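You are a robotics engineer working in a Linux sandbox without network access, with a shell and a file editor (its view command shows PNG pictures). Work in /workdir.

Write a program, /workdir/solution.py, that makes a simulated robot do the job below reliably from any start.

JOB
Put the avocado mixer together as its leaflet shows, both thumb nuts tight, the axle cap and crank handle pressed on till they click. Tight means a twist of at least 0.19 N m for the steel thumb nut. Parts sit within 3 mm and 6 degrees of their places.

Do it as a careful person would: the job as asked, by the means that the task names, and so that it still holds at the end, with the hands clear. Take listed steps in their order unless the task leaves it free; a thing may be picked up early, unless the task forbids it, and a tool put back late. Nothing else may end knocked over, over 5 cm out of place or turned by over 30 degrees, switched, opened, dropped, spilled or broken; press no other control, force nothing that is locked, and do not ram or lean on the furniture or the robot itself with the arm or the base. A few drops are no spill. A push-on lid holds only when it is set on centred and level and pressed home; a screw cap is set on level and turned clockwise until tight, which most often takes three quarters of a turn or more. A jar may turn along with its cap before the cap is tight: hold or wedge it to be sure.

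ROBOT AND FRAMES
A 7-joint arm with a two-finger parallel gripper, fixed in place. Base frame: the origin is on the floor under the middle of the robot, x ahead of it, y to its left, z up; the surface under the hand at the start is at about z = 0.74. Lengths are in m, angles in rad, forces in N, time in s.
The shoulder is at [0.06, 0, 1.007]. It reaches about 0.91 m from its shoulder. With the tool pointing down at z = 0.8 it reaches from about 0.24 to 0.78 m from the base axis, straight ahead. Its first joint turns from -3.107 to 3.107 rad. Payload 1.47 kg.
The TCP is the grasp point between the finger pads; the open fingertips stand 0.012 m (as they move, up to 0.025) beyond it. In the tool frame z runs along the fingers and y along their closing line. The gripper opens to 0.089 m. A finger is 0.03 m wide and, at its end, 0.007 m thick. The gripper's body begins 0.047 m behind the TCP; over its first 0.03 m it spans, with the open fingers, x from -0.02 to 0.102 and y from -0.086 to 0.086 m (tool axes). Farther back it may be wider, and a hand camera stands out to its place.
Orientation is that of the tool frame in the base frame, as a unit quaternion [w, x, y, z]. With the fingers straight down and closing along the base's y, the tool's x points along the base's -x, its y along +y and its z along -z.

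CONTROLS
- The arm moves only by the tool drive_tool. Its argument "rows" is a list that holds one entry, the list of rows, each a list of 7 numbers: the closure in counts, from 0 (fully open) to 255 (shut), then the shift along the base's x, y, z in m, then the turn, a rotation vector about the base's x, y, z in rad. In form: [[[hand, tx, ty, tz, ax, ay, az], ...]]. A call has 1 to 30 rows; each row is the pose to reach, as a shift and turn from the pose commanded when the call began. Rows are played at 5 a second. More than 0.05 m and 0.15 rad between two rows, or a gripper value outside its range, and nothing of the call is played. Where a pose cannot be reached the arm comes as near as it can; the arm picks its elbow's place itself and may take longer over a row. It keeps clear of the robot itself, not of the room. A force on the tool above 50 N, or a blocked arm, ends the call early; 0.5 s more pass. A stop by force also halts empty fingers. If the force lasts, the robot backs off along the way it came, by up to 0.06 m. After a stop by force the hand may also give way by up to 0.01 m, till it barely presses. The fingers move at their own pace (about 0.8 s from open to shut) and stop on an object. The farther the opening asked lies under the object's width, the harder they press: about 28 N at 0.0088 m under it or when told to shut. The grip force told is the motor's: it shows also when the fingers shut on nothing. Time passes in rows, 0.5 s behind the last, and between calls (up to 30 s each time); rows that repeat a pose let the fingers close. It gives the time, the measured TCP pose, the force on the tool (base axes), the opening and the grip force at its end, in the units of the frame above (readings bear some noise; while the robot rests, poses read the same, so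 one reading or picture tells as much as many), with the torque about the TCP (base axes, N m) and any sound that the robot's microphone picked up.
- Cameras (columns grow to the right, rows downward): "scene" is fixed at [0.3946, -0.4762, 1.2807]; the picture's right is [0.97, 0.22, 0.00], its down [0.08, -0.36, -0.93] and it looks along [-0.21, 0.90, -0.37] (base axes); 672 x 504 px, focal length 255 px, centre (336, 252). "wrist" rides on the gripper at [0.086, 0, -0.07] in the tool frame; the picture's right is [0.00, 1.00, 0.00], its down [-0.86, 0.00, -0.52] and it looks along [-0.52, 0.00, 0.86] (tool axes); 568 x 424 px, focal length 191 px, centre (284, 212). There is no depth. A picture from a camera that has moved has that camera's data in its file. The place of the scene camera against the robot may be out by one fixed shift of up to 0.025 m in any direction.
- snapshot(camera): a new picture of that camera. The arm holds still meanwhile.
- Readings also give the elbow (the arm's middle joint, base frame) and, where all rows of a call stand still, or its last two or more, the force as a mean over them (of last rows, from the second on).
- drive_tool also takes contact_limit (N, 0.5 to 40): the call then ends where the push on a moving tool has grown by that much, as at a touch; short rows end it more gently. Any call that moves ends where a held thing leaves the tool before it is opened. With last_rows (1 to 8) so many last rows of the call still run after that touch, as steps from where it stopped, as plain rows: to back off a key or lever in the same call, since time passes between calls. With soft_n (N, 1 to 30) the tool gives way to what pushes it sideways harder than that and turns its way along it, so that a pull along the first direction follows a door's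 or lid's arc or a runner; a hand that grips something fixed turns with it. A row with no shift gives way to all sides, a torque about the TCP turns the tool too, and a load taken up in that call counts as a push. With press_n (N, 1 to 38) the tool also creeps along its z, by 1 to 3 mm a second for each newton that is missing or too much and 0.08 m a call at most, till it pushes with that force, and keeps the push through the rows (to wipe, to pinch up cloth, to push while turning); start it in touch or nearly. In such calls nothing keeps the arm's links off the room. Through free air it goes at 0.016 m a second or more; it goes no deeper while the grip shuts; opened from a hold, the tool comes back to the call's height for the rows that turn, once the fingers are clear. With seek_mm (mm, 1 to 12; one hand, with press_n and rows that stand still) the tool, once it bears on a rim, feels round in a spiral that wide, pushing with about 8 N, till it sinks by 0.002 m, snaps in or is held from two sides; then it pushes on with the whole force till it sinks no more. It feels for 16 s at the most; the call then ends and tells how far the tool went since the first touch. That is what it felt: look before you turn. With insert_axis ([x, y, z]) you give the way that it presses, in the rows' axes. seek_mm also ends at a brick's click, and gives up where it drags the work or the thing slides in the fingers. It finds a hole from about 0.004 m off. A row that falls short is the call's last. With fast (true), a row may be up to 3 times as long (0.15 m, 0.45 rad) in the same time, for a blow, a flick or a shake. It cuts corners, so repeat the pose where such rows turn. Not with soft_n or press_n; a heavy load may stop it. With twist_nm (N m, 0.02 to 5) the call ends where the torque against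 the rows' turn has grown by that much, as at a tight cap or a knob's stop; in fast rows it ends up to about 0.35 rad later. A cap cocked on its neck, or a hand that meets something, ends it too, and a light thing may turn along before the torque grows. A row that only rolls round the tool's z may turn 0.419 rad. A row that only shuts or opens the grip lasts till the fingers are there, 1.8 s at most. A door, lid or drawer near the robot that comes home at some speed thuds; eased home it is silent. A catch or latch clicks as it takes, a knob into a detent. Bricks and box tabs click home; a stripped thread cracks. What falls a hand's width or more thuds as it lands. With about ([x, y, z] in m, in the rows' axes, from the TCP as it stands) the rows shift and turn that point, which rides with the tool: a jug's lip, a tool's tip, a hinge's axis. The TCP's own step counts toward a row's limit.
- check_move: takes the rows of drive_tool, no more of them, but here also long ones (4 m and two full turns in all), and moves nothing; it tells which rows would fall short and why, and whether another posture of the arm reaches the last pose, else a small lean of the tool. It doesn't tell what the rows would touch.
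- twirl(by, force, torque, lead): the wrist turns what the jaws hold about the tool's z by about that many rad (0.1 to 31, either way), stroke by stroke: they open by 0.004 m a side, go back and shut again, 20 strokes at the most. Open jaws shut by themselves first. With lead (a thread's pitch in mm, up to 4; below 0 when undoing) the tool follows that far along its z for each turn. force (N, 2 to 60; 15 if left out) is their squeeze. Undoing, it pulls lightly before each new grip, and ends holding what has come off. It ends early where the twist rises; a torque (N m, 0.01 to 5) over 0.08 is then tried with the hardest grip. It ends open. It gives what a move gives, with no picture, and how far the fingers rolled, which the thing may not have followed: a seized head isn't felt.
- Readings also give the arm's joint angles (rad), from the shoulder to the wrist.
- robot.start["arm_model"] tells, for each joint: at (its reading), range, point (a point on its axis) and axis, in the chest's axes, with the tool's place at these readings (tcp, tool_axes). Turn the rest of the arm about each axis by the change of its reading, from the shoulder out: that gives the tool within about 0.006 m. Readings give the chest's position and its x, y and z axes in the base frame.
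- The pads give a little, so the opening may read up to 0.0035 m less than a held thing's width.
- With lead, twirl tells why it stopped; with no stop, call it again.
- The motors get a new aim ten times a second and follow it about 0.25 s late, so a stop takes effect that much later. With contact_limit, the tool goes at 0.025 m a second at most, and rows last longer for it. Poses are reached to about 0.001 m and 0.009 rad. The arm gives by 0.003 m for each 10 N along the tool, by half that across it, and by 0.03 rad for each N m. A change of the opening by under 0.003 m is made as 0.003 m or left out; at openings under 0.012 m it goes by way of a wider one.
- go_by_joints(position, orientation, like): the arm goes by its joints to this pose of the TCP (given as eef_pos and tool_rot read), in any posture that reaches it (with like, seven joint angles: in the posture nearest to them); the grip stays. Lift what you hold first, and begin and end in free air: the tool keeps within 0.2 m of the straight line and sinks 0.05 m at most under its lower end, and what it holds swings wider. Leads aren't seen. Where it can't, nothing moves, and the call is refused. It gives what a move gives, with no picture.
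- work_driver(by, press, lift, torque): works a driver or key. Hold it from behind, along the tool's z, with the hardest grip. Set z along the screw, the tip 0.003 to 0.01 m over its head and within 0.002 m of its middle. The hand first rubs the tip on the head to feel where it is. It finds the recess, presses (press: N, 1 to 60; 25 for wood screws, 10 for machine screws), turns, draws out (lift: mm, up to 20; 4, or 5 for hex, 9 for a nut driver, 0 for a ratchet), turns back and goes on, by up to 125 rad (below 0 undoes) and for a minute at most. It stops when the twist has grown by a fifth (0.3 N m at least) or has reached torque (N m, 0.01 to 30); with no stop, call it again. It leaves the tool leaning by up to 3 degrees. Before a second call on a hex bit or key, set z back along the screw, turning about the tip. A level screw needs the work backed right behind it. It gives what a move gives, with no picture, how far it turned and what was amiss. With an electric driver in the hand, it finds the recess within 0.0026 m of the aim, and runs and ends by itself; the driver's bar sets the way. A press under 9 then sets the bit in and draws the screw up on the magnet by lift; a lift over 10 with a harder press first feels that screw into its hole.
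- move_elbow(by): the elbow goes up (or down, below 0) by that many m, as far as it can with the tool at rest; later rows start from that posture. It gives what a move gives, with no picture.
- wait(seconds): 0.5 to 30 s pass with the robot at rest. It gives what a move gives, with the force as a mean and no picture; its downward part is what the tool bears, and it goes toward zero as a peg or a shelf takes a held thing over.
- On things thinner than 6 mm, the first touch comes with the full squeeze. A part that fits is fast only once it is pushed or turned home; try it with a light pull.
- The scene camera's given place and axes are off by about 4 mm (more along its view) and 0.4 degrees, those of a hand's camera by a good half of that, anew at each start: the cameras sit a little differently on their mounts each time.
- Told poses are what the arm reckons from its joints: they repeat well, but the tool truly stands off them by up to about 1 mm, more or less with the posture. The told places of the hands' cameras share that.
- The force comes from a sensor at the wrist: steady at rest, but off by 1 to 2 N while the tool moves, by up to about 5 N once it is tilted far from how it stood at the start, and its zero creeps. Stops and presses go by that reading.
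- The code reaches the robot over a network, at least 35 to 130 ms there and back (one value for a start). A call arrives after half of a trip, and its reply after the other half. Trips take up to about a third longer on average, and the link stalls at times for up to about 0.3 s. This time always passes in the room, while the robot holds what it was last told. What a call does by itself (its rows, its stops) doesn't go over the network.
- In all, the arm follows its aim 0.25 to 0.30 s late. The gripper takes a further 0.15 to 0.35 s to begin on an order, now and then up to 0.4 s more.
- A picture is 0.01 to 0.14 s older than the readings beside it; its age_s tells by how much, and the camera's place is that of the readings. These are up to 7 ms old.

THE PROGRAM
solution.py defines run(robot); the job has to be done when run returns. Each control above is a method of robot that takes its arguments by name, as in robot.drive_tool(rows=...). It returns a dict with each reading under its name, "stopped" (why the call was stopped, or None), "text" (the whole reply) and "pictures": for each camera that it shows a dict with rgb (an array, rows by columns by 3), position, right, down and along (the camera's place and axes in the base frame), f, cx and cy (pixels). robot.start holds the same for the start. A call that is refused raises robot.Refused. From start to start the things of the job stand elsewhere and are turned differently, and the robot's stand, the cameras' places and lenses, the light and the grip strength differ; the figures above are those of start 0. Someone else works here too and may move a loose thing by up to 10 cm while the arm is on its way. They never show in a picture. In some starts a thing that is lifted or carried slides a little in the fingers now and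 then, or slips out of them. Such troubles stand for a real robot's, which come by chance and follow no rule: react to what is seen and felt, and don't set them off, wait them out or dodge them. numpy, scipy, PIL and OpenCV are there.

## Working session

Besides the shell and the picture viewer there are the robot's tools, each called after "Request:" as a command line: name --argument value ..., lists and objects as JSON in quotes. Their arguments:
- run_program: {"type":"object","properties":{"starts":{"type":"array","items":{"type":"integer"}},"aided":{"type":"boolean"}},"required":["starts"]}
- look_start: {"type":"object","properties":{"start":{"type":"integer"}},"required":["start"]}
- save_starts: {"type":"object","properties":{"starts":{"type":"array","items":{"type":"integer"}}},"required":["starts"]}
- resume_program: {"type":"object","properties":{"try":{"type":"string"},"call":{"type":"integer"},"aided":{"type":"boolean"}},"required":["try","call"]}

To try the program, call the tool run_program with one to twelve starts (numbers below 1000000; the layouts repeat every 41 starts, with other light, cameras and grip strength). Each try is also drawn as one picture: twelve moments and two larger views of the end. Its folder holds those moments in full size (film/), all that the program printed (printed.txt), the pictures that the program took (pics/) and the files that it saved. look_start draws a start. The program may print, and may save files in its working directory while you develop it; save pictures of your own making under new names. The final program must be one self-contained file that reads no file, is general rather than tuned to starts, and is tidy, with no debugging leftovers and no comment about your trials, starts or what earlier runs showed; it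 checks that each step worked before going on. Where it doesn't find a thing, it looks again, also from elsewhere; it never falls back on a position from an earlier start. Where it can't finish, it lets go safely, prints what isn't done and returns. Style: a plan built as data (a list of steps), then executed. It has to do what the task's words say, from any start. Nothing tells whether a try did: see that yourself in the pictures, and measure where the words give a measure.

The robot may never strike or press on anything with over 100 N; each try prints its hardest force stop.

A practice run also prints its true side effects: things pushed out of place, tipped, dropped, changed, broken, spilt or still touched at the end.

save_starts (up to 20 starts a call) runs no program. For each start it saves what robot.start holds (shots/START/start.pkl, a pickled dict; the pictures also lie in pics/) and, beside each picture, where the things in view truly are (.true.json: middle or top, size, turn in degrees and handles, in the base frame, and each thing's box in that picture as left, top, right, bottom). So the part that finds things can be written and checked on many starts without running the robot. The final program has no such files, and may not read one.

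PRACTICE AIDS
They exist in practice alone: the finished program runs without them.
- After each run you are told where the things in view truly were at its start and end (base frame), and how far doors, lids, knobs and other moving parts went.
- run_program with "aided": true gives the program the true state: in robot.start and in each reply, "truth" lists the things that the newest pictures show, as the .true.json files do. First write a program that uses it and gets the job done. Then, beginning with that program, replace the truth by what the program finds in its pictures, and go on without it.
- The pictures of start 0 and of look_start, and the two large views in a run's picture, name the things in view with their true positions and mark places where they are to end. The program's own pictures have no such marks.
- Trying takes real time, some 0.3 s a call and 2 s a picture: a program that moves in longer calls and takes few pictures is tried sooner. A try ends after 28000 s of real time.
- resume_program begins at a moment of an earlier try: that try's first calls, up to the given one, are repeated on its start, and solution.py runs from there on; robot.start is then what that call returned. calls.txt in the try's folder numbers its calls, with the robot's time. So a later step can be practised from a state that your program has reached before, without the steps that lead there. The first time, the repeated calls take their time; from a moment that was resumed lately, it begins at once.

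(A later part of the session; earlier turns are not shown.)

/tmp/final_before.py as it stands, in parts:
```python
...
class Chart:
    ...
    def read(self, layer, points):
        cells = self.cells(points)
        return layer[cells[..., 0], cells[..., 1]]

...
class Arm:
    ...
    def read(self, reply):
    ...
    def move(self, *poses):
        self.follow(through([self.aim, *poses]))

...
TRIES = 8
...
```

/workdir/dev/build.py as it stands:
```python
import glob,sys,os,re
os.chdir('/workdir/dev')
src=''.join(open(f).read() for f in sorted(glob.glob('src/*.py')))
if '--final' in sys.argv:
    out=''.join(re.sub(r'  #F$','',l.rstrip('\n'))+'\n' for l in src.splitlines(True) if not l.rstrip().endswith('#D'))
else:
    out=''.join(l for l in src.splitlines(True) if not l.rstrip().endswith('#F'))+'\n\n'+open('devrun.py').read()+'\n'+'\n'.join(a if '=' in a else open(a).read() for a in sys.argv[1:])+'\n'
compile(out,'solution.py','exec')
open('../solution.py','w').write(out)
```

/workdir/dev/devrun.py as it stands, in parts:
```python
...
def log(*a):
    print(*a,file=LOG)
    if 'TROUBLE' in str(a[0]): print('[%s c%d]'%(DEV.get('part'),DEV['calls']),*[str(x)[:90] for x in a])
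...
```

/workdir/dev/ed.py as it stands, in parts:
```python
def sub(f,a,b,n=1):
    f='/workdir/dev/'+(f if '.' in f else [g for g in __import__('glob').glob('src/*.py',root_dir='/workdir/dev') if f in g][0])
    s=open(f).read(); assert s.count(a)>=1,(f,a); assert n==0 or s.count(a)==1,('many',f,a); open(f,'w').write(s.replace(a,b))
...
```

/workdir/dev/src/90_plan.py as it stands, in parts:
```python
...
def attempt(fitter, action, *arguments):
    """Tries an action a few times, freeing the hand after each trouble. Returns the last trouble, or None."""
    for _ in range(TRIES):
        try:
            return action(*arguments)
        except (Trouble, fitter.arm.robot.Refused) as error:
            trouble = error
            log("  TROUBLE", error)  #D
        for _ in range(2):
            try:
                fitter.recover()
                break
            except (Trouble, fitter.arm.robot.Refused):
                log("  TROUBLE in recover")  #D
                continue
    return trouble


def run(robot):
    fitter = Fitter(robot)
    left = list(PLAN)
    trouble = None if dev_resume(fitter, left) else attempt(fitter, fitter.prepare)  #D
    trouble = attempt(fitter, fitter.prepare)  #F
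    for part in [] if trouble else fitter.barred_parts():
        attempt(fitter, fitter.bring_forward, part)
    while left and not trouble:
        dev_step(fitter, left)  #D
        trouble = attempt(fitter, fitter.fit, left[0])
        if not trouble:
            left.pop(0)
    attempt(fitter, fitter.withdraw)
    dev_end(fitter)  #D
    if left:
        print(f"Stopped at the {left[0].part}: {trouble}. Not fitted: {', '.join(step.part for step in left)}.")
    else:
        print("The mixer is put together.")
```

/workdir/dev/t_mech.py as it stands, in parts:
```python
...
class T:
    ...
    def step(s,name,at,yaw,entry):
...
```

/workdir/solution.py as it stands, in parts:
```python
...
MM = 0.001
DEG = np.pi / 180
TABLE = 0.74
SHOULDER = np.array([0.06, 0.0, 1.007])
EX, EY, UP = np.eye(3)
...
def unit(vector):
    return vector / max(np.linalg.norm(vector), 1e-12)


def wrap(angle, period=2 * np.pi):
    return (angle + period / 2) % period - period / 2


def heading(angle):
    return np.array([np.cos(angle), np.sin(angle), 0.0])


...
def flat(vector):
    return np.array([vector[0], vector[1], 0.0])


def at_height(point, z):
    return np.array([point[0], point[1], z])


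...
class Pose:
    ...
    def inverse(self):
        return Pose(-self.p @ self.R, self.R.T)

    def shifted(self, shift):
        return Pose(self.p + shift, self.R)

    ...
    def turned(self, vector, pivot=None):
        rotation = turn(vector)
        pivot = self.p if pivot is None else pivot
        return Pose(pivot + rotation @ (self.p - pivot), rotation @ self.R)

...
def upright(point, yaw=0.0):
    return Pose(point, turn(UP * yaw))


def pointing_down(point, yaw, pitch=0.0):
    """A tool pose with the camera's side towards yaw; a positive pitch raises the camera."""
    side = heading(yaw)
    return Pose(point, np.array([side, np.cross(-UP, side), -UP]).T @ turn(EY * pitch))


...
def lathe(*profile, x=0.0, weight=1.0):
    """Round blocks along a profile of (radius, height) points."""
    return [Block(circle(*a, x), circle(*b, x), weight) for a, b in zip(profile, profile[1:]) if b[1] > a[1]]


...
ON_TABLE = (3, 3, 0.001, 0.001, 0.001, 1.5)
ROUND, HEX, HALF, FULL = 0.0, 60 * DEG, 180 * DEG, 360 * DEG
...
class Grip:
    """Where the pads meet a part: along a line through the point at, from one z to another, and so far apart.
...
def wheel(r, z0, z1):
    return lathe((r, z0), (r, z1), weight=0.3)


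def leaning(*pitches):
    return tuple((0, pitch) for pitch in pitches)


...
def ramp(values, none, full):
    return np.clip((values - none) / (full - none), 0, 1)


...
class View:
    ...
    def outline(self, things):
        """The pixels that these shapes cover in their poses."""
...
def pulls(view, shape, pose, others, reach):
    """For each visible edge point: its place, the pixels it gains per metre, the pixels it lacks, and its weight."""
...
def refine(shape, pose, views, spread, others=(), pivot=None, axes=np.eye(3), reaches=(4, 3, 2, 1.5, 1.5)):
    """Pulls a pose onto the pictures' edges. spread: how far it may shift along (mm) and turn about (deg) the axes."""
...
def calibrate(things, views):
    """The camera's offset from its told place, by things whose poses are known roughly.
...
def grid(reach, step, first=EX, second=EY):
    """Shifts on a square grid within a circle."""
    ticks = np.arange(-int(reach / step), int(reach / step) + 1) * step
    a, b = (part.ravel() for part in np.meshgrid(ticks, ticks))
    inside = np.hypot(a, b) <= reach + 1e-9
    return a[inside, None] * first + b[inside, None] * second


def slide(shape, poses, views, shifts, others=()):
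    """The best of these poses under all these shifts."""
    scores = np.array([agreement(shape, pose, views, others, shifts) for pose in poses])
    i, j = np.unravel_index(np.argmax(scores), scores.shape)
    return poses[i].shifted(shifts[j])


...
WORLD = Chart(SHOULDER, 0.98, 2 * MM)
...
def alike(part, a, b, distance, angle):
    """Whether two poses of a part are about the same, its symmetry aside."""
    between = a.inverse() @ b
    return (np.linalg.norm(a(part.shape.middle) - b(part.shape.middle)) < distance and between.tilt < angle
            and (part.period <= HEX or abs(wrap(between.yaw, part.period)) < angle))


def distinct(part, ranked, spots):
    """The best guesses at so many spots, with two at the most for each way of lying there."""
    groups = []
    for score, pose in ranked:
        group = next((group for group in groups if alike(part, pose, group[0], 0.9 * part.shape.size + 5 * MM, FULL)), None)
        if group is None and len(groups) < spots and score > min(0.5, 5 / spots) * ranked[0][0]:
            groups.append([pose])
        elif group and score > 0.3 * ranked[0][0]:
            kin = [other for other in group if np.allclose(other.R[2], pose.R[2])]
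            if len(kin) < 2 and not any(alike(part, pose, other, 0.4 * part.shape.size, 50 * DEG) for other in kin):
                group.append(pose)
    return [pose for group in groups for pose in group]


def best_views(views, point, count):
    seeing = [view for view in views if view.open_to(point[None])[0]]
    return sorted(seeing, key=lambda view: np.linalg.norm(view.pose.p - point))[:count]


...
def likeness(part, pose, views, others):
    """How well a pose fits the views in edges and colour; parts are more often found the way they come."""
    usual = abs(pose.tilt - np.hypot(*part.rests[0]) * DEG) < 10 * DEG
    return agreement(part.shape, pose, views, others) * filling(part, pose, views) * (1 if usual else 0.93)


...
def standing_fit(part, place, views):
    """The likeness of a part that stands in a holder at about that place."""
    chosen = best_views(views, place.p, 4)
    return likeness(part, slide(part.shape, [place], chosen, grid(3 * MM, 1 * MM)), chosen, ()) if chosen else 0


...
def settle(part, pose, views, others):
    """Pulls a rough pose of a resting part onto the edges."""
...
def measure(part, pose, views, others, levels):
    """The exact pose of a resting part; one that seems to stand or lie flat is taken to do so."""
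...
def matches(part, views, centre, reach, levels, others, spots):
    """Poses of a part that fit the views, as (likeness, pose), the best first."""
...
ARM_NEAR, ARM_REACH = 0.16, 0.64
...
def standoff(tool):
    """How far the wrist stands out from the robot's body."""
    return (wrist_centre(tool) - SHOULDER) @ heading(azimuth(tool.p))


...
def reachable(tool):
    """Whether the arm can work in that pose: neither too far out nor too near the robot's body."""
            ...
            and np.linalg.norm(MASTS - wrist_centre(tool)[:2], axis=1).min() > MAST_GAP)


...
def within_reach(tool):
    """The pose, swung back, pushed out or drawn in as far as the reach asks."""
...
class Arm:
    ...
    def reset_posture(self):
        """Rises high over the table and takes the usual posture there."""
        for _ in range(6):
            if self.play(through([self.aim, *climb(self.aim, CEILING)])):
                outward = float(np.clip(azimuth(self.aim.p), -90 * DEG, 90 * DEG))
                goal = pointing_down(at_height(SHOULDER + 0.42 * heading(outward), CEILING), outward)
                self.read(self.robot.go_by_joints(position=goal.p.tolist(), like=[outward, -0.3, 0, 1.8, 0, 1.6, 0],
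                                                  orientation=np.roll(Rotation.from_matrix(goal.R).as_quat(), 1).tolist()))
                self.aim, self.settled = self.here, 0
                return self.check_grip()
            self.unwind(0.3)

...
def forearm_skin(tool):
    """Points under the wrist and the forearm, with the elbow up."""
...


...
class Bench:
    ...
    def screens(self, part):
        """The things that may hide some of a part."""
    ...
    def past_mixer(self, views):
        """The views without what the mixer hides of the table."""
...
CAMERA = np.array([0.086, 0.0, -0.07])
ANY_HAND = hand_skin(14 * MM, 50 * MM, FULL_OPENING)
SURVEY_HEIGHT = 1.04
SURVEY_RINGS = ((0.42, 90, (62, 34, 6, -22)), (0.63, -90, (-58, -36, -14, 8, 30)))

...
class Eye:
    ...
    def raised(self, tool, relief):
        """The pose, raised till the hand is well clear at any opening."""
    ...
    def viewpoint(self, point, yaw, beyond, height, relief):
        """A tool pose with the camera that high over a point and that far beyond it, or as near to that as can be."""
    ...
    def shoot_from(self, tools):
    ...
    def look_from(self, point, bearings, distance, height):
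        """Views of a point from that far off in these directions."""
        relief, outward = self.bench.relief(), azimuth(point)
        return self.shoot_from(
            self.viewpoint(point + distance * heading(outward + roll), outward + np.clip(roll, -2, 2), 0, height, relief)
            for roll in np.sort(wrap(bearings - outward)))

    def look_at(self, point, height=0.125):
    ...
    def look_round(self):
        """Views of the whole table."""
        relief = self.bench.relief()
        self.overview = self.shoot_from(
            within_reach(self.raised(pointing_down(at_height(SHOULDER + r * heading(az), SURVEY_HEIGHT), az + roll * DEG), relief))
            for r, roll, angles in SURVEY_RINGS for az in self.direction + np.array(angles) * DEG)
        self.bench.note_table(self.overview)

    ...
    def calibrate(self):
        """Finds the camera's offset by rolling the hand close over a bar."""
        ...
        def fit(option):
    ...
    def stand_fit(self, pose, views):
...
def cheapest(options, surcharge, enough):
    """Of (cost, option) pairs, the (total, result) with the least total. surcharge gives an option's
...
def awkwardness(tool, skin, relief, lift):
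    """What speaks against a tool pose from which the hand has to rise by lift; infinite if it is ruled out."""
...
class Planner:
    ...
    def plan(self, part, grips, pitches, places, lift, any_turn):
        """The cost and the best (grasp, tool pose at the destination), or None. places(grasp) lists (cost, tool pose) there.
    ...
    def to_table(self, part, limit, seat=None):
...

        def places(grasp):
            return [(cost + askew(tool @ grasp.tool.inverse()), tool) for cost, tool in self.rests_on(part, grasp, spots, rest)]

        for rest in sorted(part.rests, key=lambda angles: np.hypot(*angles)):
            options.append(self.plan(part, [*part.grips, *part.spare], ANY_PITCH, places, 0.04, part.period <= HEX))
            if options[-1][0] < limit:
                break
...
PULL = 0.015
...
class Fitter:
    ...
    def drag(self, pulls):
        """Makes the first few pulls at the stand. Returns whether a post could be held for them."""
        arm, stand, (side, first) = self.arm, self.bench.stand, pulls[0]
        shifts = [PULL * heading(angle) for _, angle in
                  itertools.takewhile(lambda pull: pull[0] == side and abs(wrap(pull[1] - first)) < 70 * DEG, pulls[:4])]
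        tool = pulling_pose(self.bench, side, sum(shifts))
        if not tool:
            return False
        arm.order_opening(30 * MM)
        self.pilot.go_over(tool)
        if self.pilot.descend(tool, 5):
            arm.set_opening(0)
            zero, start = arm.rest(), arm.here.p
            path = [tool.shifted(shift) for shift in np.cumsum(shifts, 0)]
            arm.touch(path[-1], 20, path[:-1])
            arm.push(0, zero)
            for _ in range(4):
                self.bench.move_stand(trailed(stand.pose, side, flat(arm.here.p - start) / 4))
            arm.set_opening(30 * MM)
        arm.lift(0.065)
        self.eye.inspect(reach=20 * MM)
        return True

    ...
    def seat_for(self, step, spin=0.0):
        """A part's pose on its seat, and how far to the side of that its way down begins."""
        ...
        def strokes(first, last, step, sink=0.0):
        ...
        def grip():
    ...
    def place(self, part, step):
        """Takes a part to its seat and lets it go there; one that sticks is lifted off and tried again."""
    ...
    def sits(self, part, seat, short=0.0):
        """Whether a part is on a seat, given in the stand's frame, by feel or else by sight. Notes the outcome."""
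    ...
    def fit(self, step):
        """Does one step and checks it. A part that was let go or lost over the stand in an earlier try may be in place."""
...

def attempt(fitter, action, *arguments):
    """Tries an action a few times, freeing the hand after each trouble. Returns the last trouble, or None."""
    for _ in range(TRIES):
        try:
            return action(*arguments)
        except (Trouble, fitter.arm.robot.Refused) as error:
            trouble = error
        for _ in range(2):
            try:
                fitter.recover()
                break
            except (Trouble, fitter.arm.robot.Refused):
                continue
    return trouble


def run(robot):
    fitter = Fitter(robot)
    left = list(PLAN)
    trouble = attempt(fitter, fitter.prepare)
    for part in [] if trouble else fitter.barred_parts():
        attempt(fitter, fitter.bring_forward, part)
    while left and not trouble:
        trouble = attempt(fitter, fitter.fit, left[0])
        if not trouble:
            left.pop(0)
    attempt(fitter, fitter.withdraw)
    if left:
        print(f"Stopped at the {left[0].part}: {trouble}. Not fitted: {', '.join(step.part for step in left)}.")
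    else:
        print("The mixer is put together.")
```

```bash
cd /workdir/dev; cat > e_tmp.py <<'E'
import glob,io,tokenize,textwrap,re
W=120
def wrap_file(f):
    src=open(f).read()
    for _ in range(200):
        lines=src.split('\n')
        toks=list(tokenize.generate_tokens(io.StringIO(src).readline))
        todo=[i for i,l in enumerate(lines) if len(l)>W and not l.endswith('#D') and (f,l) not in skip]
        if not todo: break
        i=todo[0]; l=lines[i]; ind=len(l)-len(l.lstrip())
        doc=[t for t in toks if t.type==tokenize.STRING and t.string.startswith('"""') and t.start[0]<=i+1<=t.end[0]]
        if doc:
            cuts=[m.end() for m in re.finditer(r'[.;] ',l) if m.end()<=W+1 and len(l)-m.end()+ind<=W] or [m.end() for m in re.finditer(r', ',l) if m.end()<=W+1 and m.end()>50] or [m.end() for m in re.finditer(' ',l) if m.end()<=W-15]
            c=cuts[-1]; lines[i:i+1]=[l[:c].rstrip(),' '*ind+l[c:]]
        else:
            stack=[];opts=[];prev=None
            for t in toks:
                if t.start[0]==i+1 and stack and prev is not None and prev.end[0]==i+1:
                    kind=0 if t.string in('for','if','else') else 1 if prev.string==',' else 0.5 if t.string in('and','or') else 2 if t.string=='+' else None
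                    col=stack[-1]
                    if kind is not None and t.start[1]<=W+1 and col+len(l)-t.start[1]<=W and t.start[1]-col>12:
                        opts.append((len(stack),kind,-t.start[1],col))
                if t.string in'([{' and t.type==tokenize.OP: stack.append(t.end[1] if lines[t.end[0]-1][t.end[1]:].strip() else len(lines[t.end[0]])-len(lines[t.end[0]].lstrip()))
                if t.string in')]}' and t.type==tokenize.OP: stack.pop()
                prev=t
            if not opts: skip.add((f,l)); print('SKIP',f,l.strip()); continue
            d,k,c,col=min(opts); c=-c
            lines[i:i+1]=[l[:c].rstrip(),' '*col+l[c:]]
        src='\n'.join(lines)
    open(f,'w').write(src)
skip=set()
for f in sorted(glob.glob('src/*.py')): wrap_file(f)
E
python e_tmp.py; python build.py --final; diff /tmp/final_before.py ../solution.py | grep '^>' | cut -c3- 
```

```text
    All this holds in the part's axes, turned by the (roll, pitch) in deg of frame.
    doubt is the cost of an unsure grip."""
    double = bored(lathe((8, 0), (8, 8)) + wheel(22.3, 8, 16) + wheel(10.3, 16, 26) + lathe((8, 26), (8, 36.5)), circle,
                   4.1)
        Part("paddle", "steel", paddle, HALF, [Grip((120, 137), 8.66, FLATS), Grip((85, 105), 9.6, doubt=4)],
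             ((92, 0), (0, 0)),
        Part("crank axle", "steel", crank_axle, HEX, [Grip((60, 80), 8.66, FLATS), Grip((55, 75), 9.5, doubt=4)],
             leaning(90, 0),
        
        
        
        
        
        
        
        
        
        
        
        
        
        
        
        
        
        
        
        
        
        
        
        
        
        
        
        
        
        
        
        
        
        
        
        
        
        
        
        
        
        
        
        
        
        
        
        
        
        
        
        
        
        
        
        
        
        
        
        
        
        
        
        
        
        
        
        
        
        
        
        
        
        
        
        
        
        
        
        
        
        
        
        
        
        
        
        
        
        
        
        
        
        
        
        
        
        
        
        
        
        
        
        
        
        
        
        
        
        
        
        
        
        
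        
        
        
        
        
        
        
        
        
        
        
        
        
        
        
        
        
        
        
        
        
        
        
        
        
        
        
        
        
        
        
        
        
        
        
        
        
        
        
        
        
        
        
        
        
        
        
        
        
        
        
        
        
        
        
        
        
        
        
        
        
        
        
        
        
        
        
        
        
        
        
        
        
        
        
        
        
        
        
        
        
        
        
        
        
        
        group = next((group for group in groups if alike(part, pose, group[0], 0.9 * part.shape.size + 5 * MM, FULL)),
                     None)
    """A sharper likeness for near views, in which a round part's colour ends at its outline.
    Parts hardly come upside down."""
    return likeness(part, pose, views, others) * max(own, 0.05) * (0.45 if pose.tilt > 110 * DEG and not part.handled
                                                                   else 1)
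        pose = slide(part.shape, [pose], views,
                     np.vstack([grid(6 * MM, 3 * MM) + x * MM * pose.R[:, 0] for x in range(-100, 101, 10)]), others)
                                                  orientation=np.roll(Rotation.from_matrix(goal.R).as_quat(),
                                                                      1).tolist()))
    return WORLD.step * cv2.warpPolar(runs, mask.shape, (half, half), half,
                                      cv2.WARP_INVERSE_MAP | cv2.WARP_FILL_OUTLIERS)
    """The heights of all that stands on the table: of the known things exactly,
    and of everything grown by two margins."""
            found += matches(part, self.past_mixer(views) if low
                             else views, centre, reach, dict(levels), self.screens(part), spots)
        """The bearing that leads away from the mixer, for a point on which it looks down from close by;
        otherwise None."""
            if score > 0.05 and all(np.linalg.norm(flat(place.p - spot)) > 0.02 for guest, place in places
                                    for spot in guest.absent):
                options.append((score * np.mean([standing_fit(guest, place, views) for guest, place in places]), pose,
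                                places))
            clear = [pose.p[2] + relief.depth(relief.wide, np.vstack([pose(skin), forearm_skin(pose)])) + 12 * MM
                     for pose in poses()]
            tool = self.raised(tool.shifted(point + (beyond - back) * heading(yaw) + height * UP - tool(CAMERA)),
                               relief)
            self.viewpoint(point + distance * heading(outward + roll), outward + np.clip(roll, -2, 2), 0, height,
                           relief)
        """Two views of a point: one from above and one aslant,
        or both from its free side if it lies beside the mixer."""
            within_reach(self.raised(pointing_down(at_height(SHOULDER + r * heading(az), SURVEY_HEIGHT),
                                                   az + roll * DEG), relief))
        self.correction = calibrate([(stand.shape, pose, np.array([4, 4, 0.01, 0.01, 0.01, 2]))],
                                    best_views(self.overview, pose.p, 5))
        stand.pose = refine(stand.shape, upright(at_height(pose.p, TABLE), pose.yaw),
                            best_views(self.overview, pose.p, 5), ON_TABLE)
                views = self.shoot_from(within_reach(self.raised(pointing_down(bar.middle + 0.06 * UP,
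                                                                               outward + roll * DEG), relief))
                    things = [(stand.shape, stand.pose, np.array(ON_TABLE)),
                              (bar.shape, bar.pose, np.array([3, 3, 3, 2, 2, 2]))]
            part.pose = measure(part, slide(part.shape, turns, views, grid(12 * MM, 1 * MM), others), views, others,
                                [part.pose.p[2]])
            poses = [measure(part, pose, views, others, [TABLE, *part.ledges])
                     for pose in (*rough, settle(part, part.pose, views, others))]
        rivals = [rival for rival in self.bench.parts.values()
                  if rival.colour == part.colour and rival.shape is not part.shape
        """Whether a new picture shows the part where it was measured.
        A place that was doubted and then measured again holds."""
        options = [(1.1 * kept, believed)] + [(fit(pose), pose) for pose in slid] + [(fit(pose) / 1.08, pose)
                                                                                     for pose in turned]
            pose = refine(shape, pose, [view], (1, 2, 0.5, 2, 2, 0.3), pivot=pivot, axes=tool.R,
                          reaches=(3, 2, 1.5, 1.5))
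        turns = [stand.pose.turned(UP * angle)
                 for angle in np.linspace(-1, 1, 2 * int(reach / (2 * MM)) + 1) * reach / 0.12]
        pose = refine(stand.shape, slide(stand.shape, turns, views, grid(reach, 1.5 * MM), fitted), views, ON_TABLE,
                      fitted)
            poses = [upright(at_height(other.p, TABLE), pose.yaw + wrap(other.yaw - pose.yaw, HALF))
                     for _, other in found]
            pose = max([pose] + [refine(stand.shape, other, views, ON_TABLE) for other in poses],
                       key=lambda p: self.stand_fit(p, views))
                part.pose = refine(part.shape, start, views, spread, bench.screens(part), pivot=np.zeros(3),
                                   reaches=(3, 2, 1.5, 1.5))
        """Whether the views show a part on its seat, or at most that much short of it.
        Otherwise it is noted where they show it."""
        starts = [slide(part.shape, [seat], views, np.arange(*heights)[:, None] * MM * UP, others)
                  for heights in ((-4, 3), (3, 80))]
        poses = [refine(part.shape, pose, views, (1.5, 1.5, 2, 2, 2, 4 if part.period else 0.01), others)
                 for pose in starts]
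    """A tool pose in a part's frame, and the middle of the contact there.
    Grasps of one kind differ only in their direction."""
            tool = pointing_down(np.zeros(3), closing + 90 * DEG,
                                 pitch).turned(grip.wall * DEG * unit(np.cross(UP, [*grip.at, 0])))
    points = np.vstack([grasp.tool(finger_skin(grasp.width + 4 * MM))]
                       + [fingers + part.pose.R[2] * h * MM for h in (5, 11, 18, 26, 35)])
    strain = float(ramp(stretch(tool.shifted(UP * lift)), ARM_REACH - 0.02, ARM_REACH)
                   + 2 * ramp(standoff(tool), 0.24, ARM_NEAR)
        """The cost and the best (grasp, tool pose at the destination), or None.
        places(grasp) lists (cost, tool pose) there.
                known[grasp.kind] = cheapest(places(grasp),
                                             lambda there: (awkwardness(there, skin, relief, lift), there), 30)
        """A plan to bring a part straight down on its seat, turned any way that its symmetry allows;
        a fallen shaft, any way at all."""
        return self.plan(part, part.grips, pitches, lambda grasp: [(0, turned @ grasp.tool) for turned in seats], lift,
                         not period)[1]
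        cost = 3 * np.linalg.norm(places - flat(near), axis=-1) + 2 * ramp(spare, 0.06,
                                                                           0.005) + 2 * ramp(reach, 0.6, 0.68)
            return [(cost + askew(tool @ grasp.tool.inverse()), tool)
                    for cost, tool in self.rests_on(part, grasp, spots, rest)]
        places = [(cost + np.hypot(*rest) / 20, tool) for rest in part.rests
                  for cost, tool in self.rests_on(part, grasp, spots, rest)]
                    strokes.append((min(len(run), 16) - pitch / 4 + len(run) / 100, tools[run[0]],
                                    (len(run) - 1) * 5 * DEG))
    return cheapest(options, lambda tool: (awkwardness(tool, skin, relief, 0.065)
                                           if reachable(tool.shifted(shift + UP * 0.065))
                  itertools.takewhile(lambda pull: pull[0] == side
                                      and abs(wrap(pull[1] - first)) < 70 * DEG, pulls[:4])]
        """The parts that will be hard to get at once the mixer has grown: small ones far behind it,
        and bars close beside it."""
        """Picks a part up for its step, first setting it upright or nearer if need be.
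        Returns the turn that it will have on its seat."""
        """Takes the part in the fingers over its seat and lowers it.
        Returns how high it is left, or None if it met nothing."""
        """Sets the part down anew at these (turn, shift) offsets till it drops by that much.
        Without any, the arm feels round by itself."""
        """Does one step and checks it.
        A part that was let go or lost over the stand in an earlier try may be in place."""
            if self.sits(part, part.seat
                         or stand.pose.inverse() @ self.seat_for(step)[0], step.short * MM) and not step.finish:
        """Frees the hand after a trouble: a part that is still held is set down on a bare spot,
        or else where it came from."""
```

```bash
cd /workdir/dev; cp /tmp/src_c10/*.py src/; cat ed.py | head -20; cat > e_tmp.py <<'E'
from ed import *
def S(k,a,b): sub(k,a,b)
S('parts','''turned by the (roll, pitch) in deg of frame. doubt is''','''turned by the (roll, pitch) in deg of frame.
    doubt is''')
S('parts','''wheel(10.3, 16, 26) + lathe((8, 26), (8, 36.5)), circle, 4.1)''','''wheel(10.3, 16, 26) + lathe((8, 26), (8, 36.5)),
                   circle, 4.1)''')
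S('parts''','''Grip((85, 105), 9.6, doubt=4)], ((92, 0), (0, 0)),
             home=''','''Grip((85, 105), 9.6, doubt=4)],
             ((92, 0), (0, 0)), home=''')
S('parts','''Grip((55, 75), 9.5, doubt=4)], leaning(90, 0),
             home=''','''Grip((55, 75), 9.5, doubt=4)],
             leaning(90, 0), home=''')
S('finder','''        group = next((group for group in groups if alike(part, pose, group[0], 0.9 * part.shape.size + 5 * MM, FULL)), None)
''','''        group = next((group for group in groups if alike(part, pose, group[0], apart, FULL)), None)
''')
S('finder','''    groups = []
''','''    groups, apart = [], 0.9 * part.shape.size + 5 * MM
''')
S('finder','ends at its outline. Parts hardly','ends at its outline.\n    Parts hardly')
S('finder','''    return likeness(part, pose, views, others) * max(own, 0.05) * (0.45 if pose.tilt > 110 * DEG and not part.handled else 1)
''','''    unlikely = pose.tilt > 110 * DEG and not part.handled
    return likeness(part, pose, views, others) * max(own, 0.05) * (0.45 if unlikely else 1)
''')
S('finder','''        pose = slide(part.shape, [pose], views, np.vstack([grid(6 * MM, 3 * MM) + x * MM * pose.R[:, 0] for x in range(-100, 101, 10)]), others)
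''','''        lengthwise = np.vstack([grid(6 * MM, 3 * MM) + x * MM * pose.R[:, 0] for x in range(-100, 101, 10)])
        pose = slide(part.shape, [pose], views, lengthwise, others)
''')
S('arm','''                self.read(self.robot.go_by_joints(position=goal.p.tolist(), like=[outward, -0.3, 0, 1.8, 0, 1.6, 0],
                                                  orientation=np.roll(Rotation.from_matrix(goal.R).as_quat(), 1).tolist()))
''','''                quaternion = np.roll(Rotation.from_matrix(goal.R).as_quat(), 1)
                self.read(self.robot.go_by_joints(position=goal.p.tolist(), orientation=quaternion.tolist(),
                                                  like=[outward, -0.3, 0, 1.8, 0, 1.6, 0]))
''')
S('relief','''    return WORLD.step * cv2.warpPolar(runs, mask.shape, (half, half), half, cv2.WARP_INVERSE_MAP | cv2.WARP_FILL_OUTLIERS)
''','''    back = cv2.WARP_INVERSE_MAP | cv2.WARP_FILL_OUTLIERS
    return WORLD.step * cv2.warpPolar(runs, mask.shape, (half, half), half, back)
''')
S('relief','The heights of all that stands on the table: of the known things exactly, and of everything grown by two margins.','The heights on the table: of the known things exactly, and of everything grown by two margins.')
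S('bench','''            found += matches(part, self.past_mixer(views) if low else views, centre, reach, dict(levels), self.screens(part), spots)
''','''            usable = self.past_mixer(views) if low else views
            found += matches(part, usable, centre, reach, dict(levels), self.screens(part), spots)
''')
S('bench','The bearing that leads away from the mixer, for a point on which it looks down from close by; otherwise None.','The bearing that leads away from the mixer, for a low point close beside it; otherwise None.')
S('bench','''            if score > 0.05 and all(np.linalg.norm(flat(place.p - spot)) > 0.02 for guest, place in places for spot in guest.absent):
                options.append((score * np.mean([standing_fit(guest, place, views) for guest, place in places]), pose, places))
''','''            gaps = [np.linalg.norm(flat(place.p - spot)) for guest, place in places for spot in guest.absent]
            if score > 0.05 and all(gap > 0.02 for gap in gaps):
                filled = np.mean([standing_fit(guest, place, views) for guest, place in places])
                options.append((score * filled, pose, places))
''')
S('pilot','''forearm_skin(pose)])) + 12 * MM for pose in poses()]''','''forearm_skin(pose)])) + 12 * MM
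                     for pose in poses()]''')
S('eye','''            tool = self.raised(tool.shifted(point + (beyond - back) * heading(yaw) + height * UP - tool(CAMERA)), relief)
''','''            camera = point + (beyond - back) * heading(yaw) + height * UP
            tool = self.raised(tool.shifted(camera - tool(CAMERA)), relief)
''')
S('eye','''        return self.shoot_from(
            self.viewpoint(point + distance * heading(outward + roll), outward + np.clip(roll, -2, 2), 0, height, relief)
            for roll in np.sort(wrap(bearings - outward)))
''','''        stations = [(point + distance * heading(outward + roll), outward + np.clip(roll, -2, 2))
                    for roll in np.sort(wrap(bearings - outward))]
        return self.shoot_from(self.viewpoint(station, yaw, 0, height, relief) for station, yaw in stations)
''')
S('eye','Two views of a point: one from above and one aslant, or both from its free side if it lies beside the mixer.','Two views of a point: from above and aslant, or both from its free side if it lies beside the mixer.')
S('eye','''        self.overview = self.shoot_from(
            within_reach(self.raised(pointing_down(at_height(SHOULDER + r * heading(az), SURVEY_HEIGHT), az + roll * DEG), relief))
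            for r, roll, angles in SURVEY_RINGS for az in self.direction + np.array(angles) * DEG)
''','''        tools = [pointing_down(at_height(SHOULDER + r * heading(az), SURVEY_HEIGHT), az + roll * DEG)
                 for r, roll, angles in SURVEY_RINGS for az in self.direction + np.array(angles) * DEG]
        self.overview = self.shoot_from(within_reach(self.raised(tool, relief)) for tool in tools)
''')
S('eye','''        self.correction = calibrate([(stand.shape, pose, np.array([4, 4, 0.01, 0.01, 0.01, 2]))], best_views(self.overview, pose.p, 5))
''','''        things = [(stand.shape, pose, np.array([4, 4, 0.01, 0.01, 0.01, 2]))]
        self.correction = calibrate(things, best_views(self.overview, pose.p, 5))
''')
S('eye','''        stand.pose = refine(stand.shape, upright(at_height(pose.p, TABLE), pose.yaw), best_views(self.overview, pose.p, 5), ON_TABLE)
''','''        level = upright(at_height(pose.p, TABLE), pose.yaw)
        stand.pose = refine(stand.shape, level, best_views(self.overview, pose.p, 5), ON_TABLE)
''')
S('eye','''                views = self.shoot_from(within_reach(self.raised(pointing_down(bar.middle + 0.06 * UP, outward + roll * DEG), relief))
                                        for roll in (-135, -45, 45, 135))
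''','''                tools = [pointing_down(bar.middle + 0.06 * UP, outward + roll * DEG) for roll in (-135, -45, 45, 135)]
                views = self.shoot_from(within_reach(self.raised(tool, relief)) for tool in tools)
''')
S('eye','''np.array(ON_TABLE)), (bar.shape,''','''np.array(ON_TABLE)),
                              (bar.shape,''')
S('eye','''            part.pose = measure(part, slide(part.shape, turns, views, grid(12 * MM, 1 * MM), others), views, others, [part.pose.p[2]])
''','''            rough = slide(part.shape, turns, views, grid(12 * MM, 1 * MM), others)
            part.pose = measure(part, rough, views, others, [part.pose.p[2]])
''')
S('eye','''            poses = [measure(part, pose, views, others, [TABLE, *part.ledges]) for pose in (*rough, settle(part, part.pose, views, others))]
''','''            rough.append(settle(part, part.pose, views, others))
            poses = [measure(part, pose, views, others, [TABLE, *part.ledges]) for pose in rough]
''')
S('eye','''if rival.colour == part.colour and rival.shape is not part.shape
                  and rival.grips''','''if rival.colour == part.colour
                  and rival.shape is not part.shape and rival.grips''')
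S('eye','where it was measured. A place that','where it was measured.\n        A place that')
S('eye','''        options = [(1.1 * kept, believed)] + [(fit(pose), pose) for pose in slid] + [(fit(pose) / 1.08, pose) for pose in turned]
''','''        options = [(1.1 * kept, believed)] + [(fit(pose), pose) for pose in slid]
        options += [(fit(pose) / 1.08, pose) for pose in turned]
''')
S('eye','''            pose = refine(shape, pose, [view], (1, 2, 0.5, 2, 2, 0.3), pivot=pivot, axes=tool.R, reaches=(3, 2, 1.5, 1.5))
''','''            pose = refine(shape, pose, [view], (1, 2, 0.5, 2, 2, 0.3), pivot=pivot, axes=tool.R, reaches=CLOSE)
''')
S('eye','''SURVEY_HEIGHT = 1.04
''','''CLOSE = (3, 2, 1.5, 1.5)
SURVEY_HEIGHT = 1.04
''')
S('eye','''        turns = [stand.pose.turned(UP * angle) for angle in np.linspace(-1, 1, 2 * int(reach / (2 * MM)) + 1) * reach / 0.12]
        pose = refine(stand.shape, slide(stand.shape, turns, views, grid(reach, 1.5 * MM), fitted), views, ON_TABLE, fitted)
''','''        angles = np.linspace(-1, 1, 2 * int(reach / (2 * MM)) + 1) * reach / 0.12
        turns = [stand.pose.turned(UP * angle) for angle in angles]
        rough = slide(stand.shape, turns, views, grid(reach, 1.5 * MM), fitted)
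        pose = refine(stand.shape, rough, views, ON_TABLE, fitted)
''')
S('eye','''wrap(other.yaw - pose.yaw, HALF)) for _, other in found]
            pose = max([pose] + [refine(stand.shape, other, views, ON_TABLE) for other in poses], key=lambda p: self.stand_fit(p, views))
''','''wrap(other.yaw - pose.yaw, HALF))
                     for _, other in found]
            pose = max([pose] + [refine(stand.shape, other, views, ON_TABLE) for other in poses],
                       key=lambda option: self.stand_fit(option, views))
''')
S('eye','''bench.screens(part), pivot=np.zeros(3), reaches=(3, 2, 1.5, 1.5))''','''bench.screens(part), np.zeros(3), reaches=CLOSE)''')
S('eye','that much short of it. Otherwise it','that much short of it.\n        Otherwise it')
S('eye','''* MM * UP, others) for heights in ((-4, 3), (3, 80))]
        poses = [refine(part.shape, pose, views, (1.5, 1.5, 2, 2, 2, 4 if part.period else 0.01), others) for pose in starts]
''','''* MM * UP, others)
                  for heights in ((-4, 3), (3, 80))]
        spread = (1.5, 1.5, 2, 2, 2, 4 if part.period else 0.01)
        poses = [refine(part.shape, pose, views, spread, others) for pose in starts]
''')
S('grasp','contact there. Grasps of','contact there.\n    Grasps of')
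S('grasp','''            tool = pointing_down(np.zeros(3), closing + 90 * DEG, pitch).turned(grip.wall * DEG * unit(np.cross(UP, [*grip.at, 0])))
''','''            tool = pointing_down(np.zeros(3), closing + 90 * DEG, pitch)
            tool = tool.turned(grip.wall * DEG * unit(np.cross(UP, [*grip.at, 0])))
''')
S('grasp','''grasp.width + 4 * MM))] + [fingers''','''grasp.width + 4 * MM))]
                       + [fingers''')
S('grasp','''ARM_REACH - 0.02, ARM_REACH) + 2 * ramp(standoff(tool), 0.24, ARM_NEAR)
                   + 2 *''','''ARM_REACH - 0.02, ARM_REACH)
                   + 2 * ramp(standoff(tool), 0.24, ARM_NEAR) + 2 *''')
S('grasp','''or None. places(grasp) lists (cost, tool pose) there.
        any_turn: it doesn't matter how the part is turned about its axis there.''','''or None.
        places(grasp) lists (cost, tool pose) there; any_turn: the part's turn about its axis there doesn't matter.''')
S('grasp','''cheapest(places(grasp), lambda there:''','''cheapest(places(grasp),
                                             lambda there:''')
S('grasp','symmetry allows; a fallen','symmetry allows;\n        a fallen')
S('grasp','''        return self.plan(part, part.grips, pitches, lambda grasp: [(0, turned @ grasp.tool) for turned in seats], lift, not period)[1]
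''','''
        def places(grasp):
            return [(0, turned @ grasp.tool) for turned in seats]

        return self.plan(part, part.grips, pitches, places, lift, not period)[1]
''')
S('grasp','''2 * ramp(spare, 0.06, 0.005) + 2 * ramp(reach, 0.6, 0.68)
''','''2 * ramp(spare, 0.06, 0.005)
        cost += 2 * ramp(reach, 0.6, 0.68)
''')
S('grasp','''grasp.tool.inverse()), tool) for cost, tool in''','''grasp.tool.inverse()), tool)
                    for cost, tool in''')
S('grasp','''/ 20, tool) for rest in part.rests for''','''/ 20, tool)
                  for rest in part.rests for''')
S('grasp','''                    strokes.append((min(len(run), 16) - pitch / 4 + len(run) / 100, tools[run[0]], (len(run) - 1) * 5 * DEG))
''','''                    worth = min(len(run), 16) - pitch / 4 + len(run) / 100
                    strokes.append((worth, tools[run[0]], (len(run) - 1) * 5 * DEG))
''')
S('grasp','''    return cheapest(options, lambda tool: (awkwardness(tool, skin, relief, 0.065) if reachable(tool.shifted(shift + UP * 0.065))
                                           else np.inf, tool), 40)[1]''','''    options = [(cost, tool) for cost, tool in options if reachable(tool.shifted(shift + UP * 0.065))]
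    return cheapest(options, lambda tool: (awkwardness(tool, skin, relief, 0.065), tool), 40)[1]''')
S('skills','''        shifts = [PULL * heading(angle) for _, angle in
                  itertools.takewhile(lambda pull: pull[0] == side and abs(wrap(pull[1] - first)) < 70 * DEG, pulls[:4])]
''','''        kindred = itertools.takewhile(lambda pull: pull[0] == side and abs(wrap(pull[1] - first)) < 70 * DEG, pulls[:4])
        shifts = [PULL * heading(angle) for _, angle in kindred]
''')
S('skills','The parts that will be hard to get at once the mixer has grown: small ones far behind it, and bars close beside it.','The parts that the growing mixer will bar: small ones far behind it, and bars close beside it.')
S('skills','if need be. Returns the turn','if need be.\n        Returns the turn')
S('skills','and lowers it. Returns how','and lowers it.\n        Returns how')
S('skills','by that much. Without any','by that much.\n        Without any')
S('skills','Does one step and checks it. A part that was let go or lost over the stand in an earlier try may be in place.','Does one step and checks it. A part that was let go or lost over the stand may already be in place.')
S('skills','''            if self.sits(part, part.seat or stand.pose.inverse() @ self.seat_for(step)[0], step.short * MM) and not step.finish:
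''','''            seat = part.seat or stand.pose.inverse() @ self.seat_for(step)[0]
            if self.sits(part, seat, step.short * MM) and not step.finish:
''')
S('skills','Frees the hand after a trouble: a part that is still held is set down on a bare spot, or else where it came from.','Frees the hand: a part that is still held is set down on a bare spot, or else where it came from.')
S('plan','''def attempt(fitter, action, *arguments):''','''def attempt(fitter, subject, action, *arguments):''')
S('plan','''            log("  TROUBLE", error)  #D
''','''            print(f"Trouble with the {subject}: {trouble}.")  #F
            log("  TROUBLE", error)  #D
''')
S('plan','''attempt(fitter, fitter.prepare)  #D''','''attempt(fitter, "stand", fitter.prepare)  #D''')
S('plan','''attempt(fitter, fitter.prepare)  #F''','''attempt(fitter, "stand", fitter.prepare)  #F''')
S('plan','attempt(fitter, fitter.bring_forward, part)','attempt(fitter, part.name, fitter.bring_forward, part)')
S('plan','attempt(fitter, fitter.fit, left[0])','attempt(fitter, left[0].part, fitter.fit, left[0])')
S('plan','attempt(fitter, fitter.withdraw)','attempt(fitter, "hand", fitter.withdraw)')
E
python e_tmp.py; python build.py --final; awk 'length>120' ../solution.py; wc -l ../solution.py; tail -42 ../solution.py
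```

```text
def sub(f,a,b,n=1):
    f='/workdir/dev/'+(f if '.' in f else [g for g in __import__('glob').glob('src/*.py',root_dir='/workdir/dev') if f in g][0])
    s=open(f).read(); assert s.count(a)>=1,(f,a); assert n==0 or s.count(a)==1,('many',f,a); open(f,'w').write(s.replace(a,b))
def between(f,a,b,new):
    f='/workdir/dev/'+(f if '.' in f else [g for g in __import__('glob').glob('src/*.py',root_dir='/workdir/dev') if f in g][0])
    s=open(f).read(); i=s.index(a); j=s.index(b,i+1) if b else len(s); open(f,'w').write(s[:i]+new+s[j:])
        "black": ramp(light - 1.2 * warm, 0.05, -0.2) * ramp(light, -0.1, -0.25) * ramp(np.abs(warm + 0.27), 0.38, 0.25),
    spreads = np.concatenate([np.repeat([2.5 * MM, 0.004], 3)] + [spread * np.repeat([MM, DEG], 3) for *_, spread in things])
        poses = [pose.turned(move[3:]).shifted(move[:3]) for pose, move in zip(poses, (step * spreads).reshape(-1, 6)[1:])]
2441 ../solution.py
    Step("top plate", "stand", (0, 0, 162), 43),
    Step("first nut", "stand", (-POST, 0, 168), 14, finish="screw_on", short=7),
    Step("second nut", "stand", (POST, 0, 168), 14, finish="screw_on", short=7),
    Step("crank arm", "crank axle", (0, 0, 54.5), 37, yaw=180, keyed=True),
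    Step("handle", "crank arm", (52, 0, 25.5), 16.5, finish="click_on", short=6),
    Step("cap", "crank axle", (0, 0, 80.5), 10.5, finish="click_on", short=4),
]
TRIES = 8


def attempt(fitter, subject, action, *arguments):
    """Tries an action a few times, freeing the hand after each trouble. Returns the last trouble, or None."""
    for _ in range(TRIES):
        try:
            return action(*arguments)
        except (Trouble, fitter.arm.robot.Refused) as error:
            trouble = error
            print(f"Trouble with the {subject}: {trouble}.")
        for _ in range(2):
            try:
                fitter.recover()
                break
            except (Trouble, fitter.arm.robot.Refused):
                continue
    return trouble


def run(robot):
    fitter = Fitter(robot)
    left = list(PLAN)
    trouble = attempt(fitter, "stand", fitter.prepare)
    for part in [] if trouble else fitter.barred_parts():
        attempt(fitter, part.name, fitter.bring_forward, part)
    while left and not trouble:
        trouble = attempt(fitter, left[0].part, fitter.fit, left[0])
        if not trouble:
            left.pop(0)
    attempt(fitter, "hand", fitter.withdraw)
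    if left:
        print(f"Stopped at the {left[0].part}: {trouble}. Not fitted: {', '.join(step.part for step in left)}.")
    else:
        print("The mixer is put together.")
```

```bash
cd /workdir/dev; cat > e_tmp.py <<'E'
from ed import *
sub('vision','''ramp(light, -0.1, -0.25) * ramp(np.abs(warm + 0.27), 0.38, 0.25),''','''ramp(light, -0.1, -0.25) * ramp(abs(warm + 0.27), 0.38, 0.25),''')
sub('vision','''0.004], 3)] + [spread''','''0.004], 3)]
                             + [spread''')
sub('vision','''        poses = [pose.turned(move[3:]).shifted(move[:3]) for pose, move in zip(poses, (step * spreads).reshape(-1, 6)[1:])]
''','''        moves = (step * spreads).reshape(-1, 6)[1:]
        poses = [pose.turned(move[3:]).shifted(move[:3]) for pose, move in zip(poses, moves)]
''')
sub('plan','''    for _ in range(TRIES):
''','''    troubles = (Trouble, ValueError, fitter.arm.robot.Refused)
    for _ in range(TRIES):
''')
sub('plan','except (Trouble, fitter.arm.robot.Refused) as error:','except troubles as error:')
sub('plan','except (Trouble, fitter.arm.robot.Refused):','except troubles:')
E
python e_tmp.py; python build.py --final; awk 'length>120' ../solution.py; diff /tmp/final_before.py ../solution.py | grep -c '^>'; python - <<'E'
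import ast,builtins,symtable
src=open('/workdir/solution.py').read()
top=symtable.symtable(src,'s','exec'); G={s.get_name() for s in top.get_symbols() if s.is_assigned() or s.is_imported() or s.is_namespace()}
def walk(t):
    for s in t.get_symbols():
        if s.is_global() and s.is_referenced() and s.get_name() not in G and not hasattr(builtins,s.get_name()): print('undefined',t.get_name(),s.get_name())
    for c in t.get_children(): walk(c)
walk(top)
E
grep -n "^def refine" -A1 ../solution.py; grep -c "open(" ../solution.py; cp -r src /tmp/src_c10b; cp ../solution.py /tmp/final_v1.py
```

```text
131
undefined top self
571:def refine(shape, pose, views, spread, others=(), pivot=None, axes=np.eye(3), reaches=(4, 3, 2, 1.5, 1.5)):
572-    """Pulls a pose onto the pictures' edges. spread: how far it may shift along (mm) and turn about (deg) the axes."""
0
```

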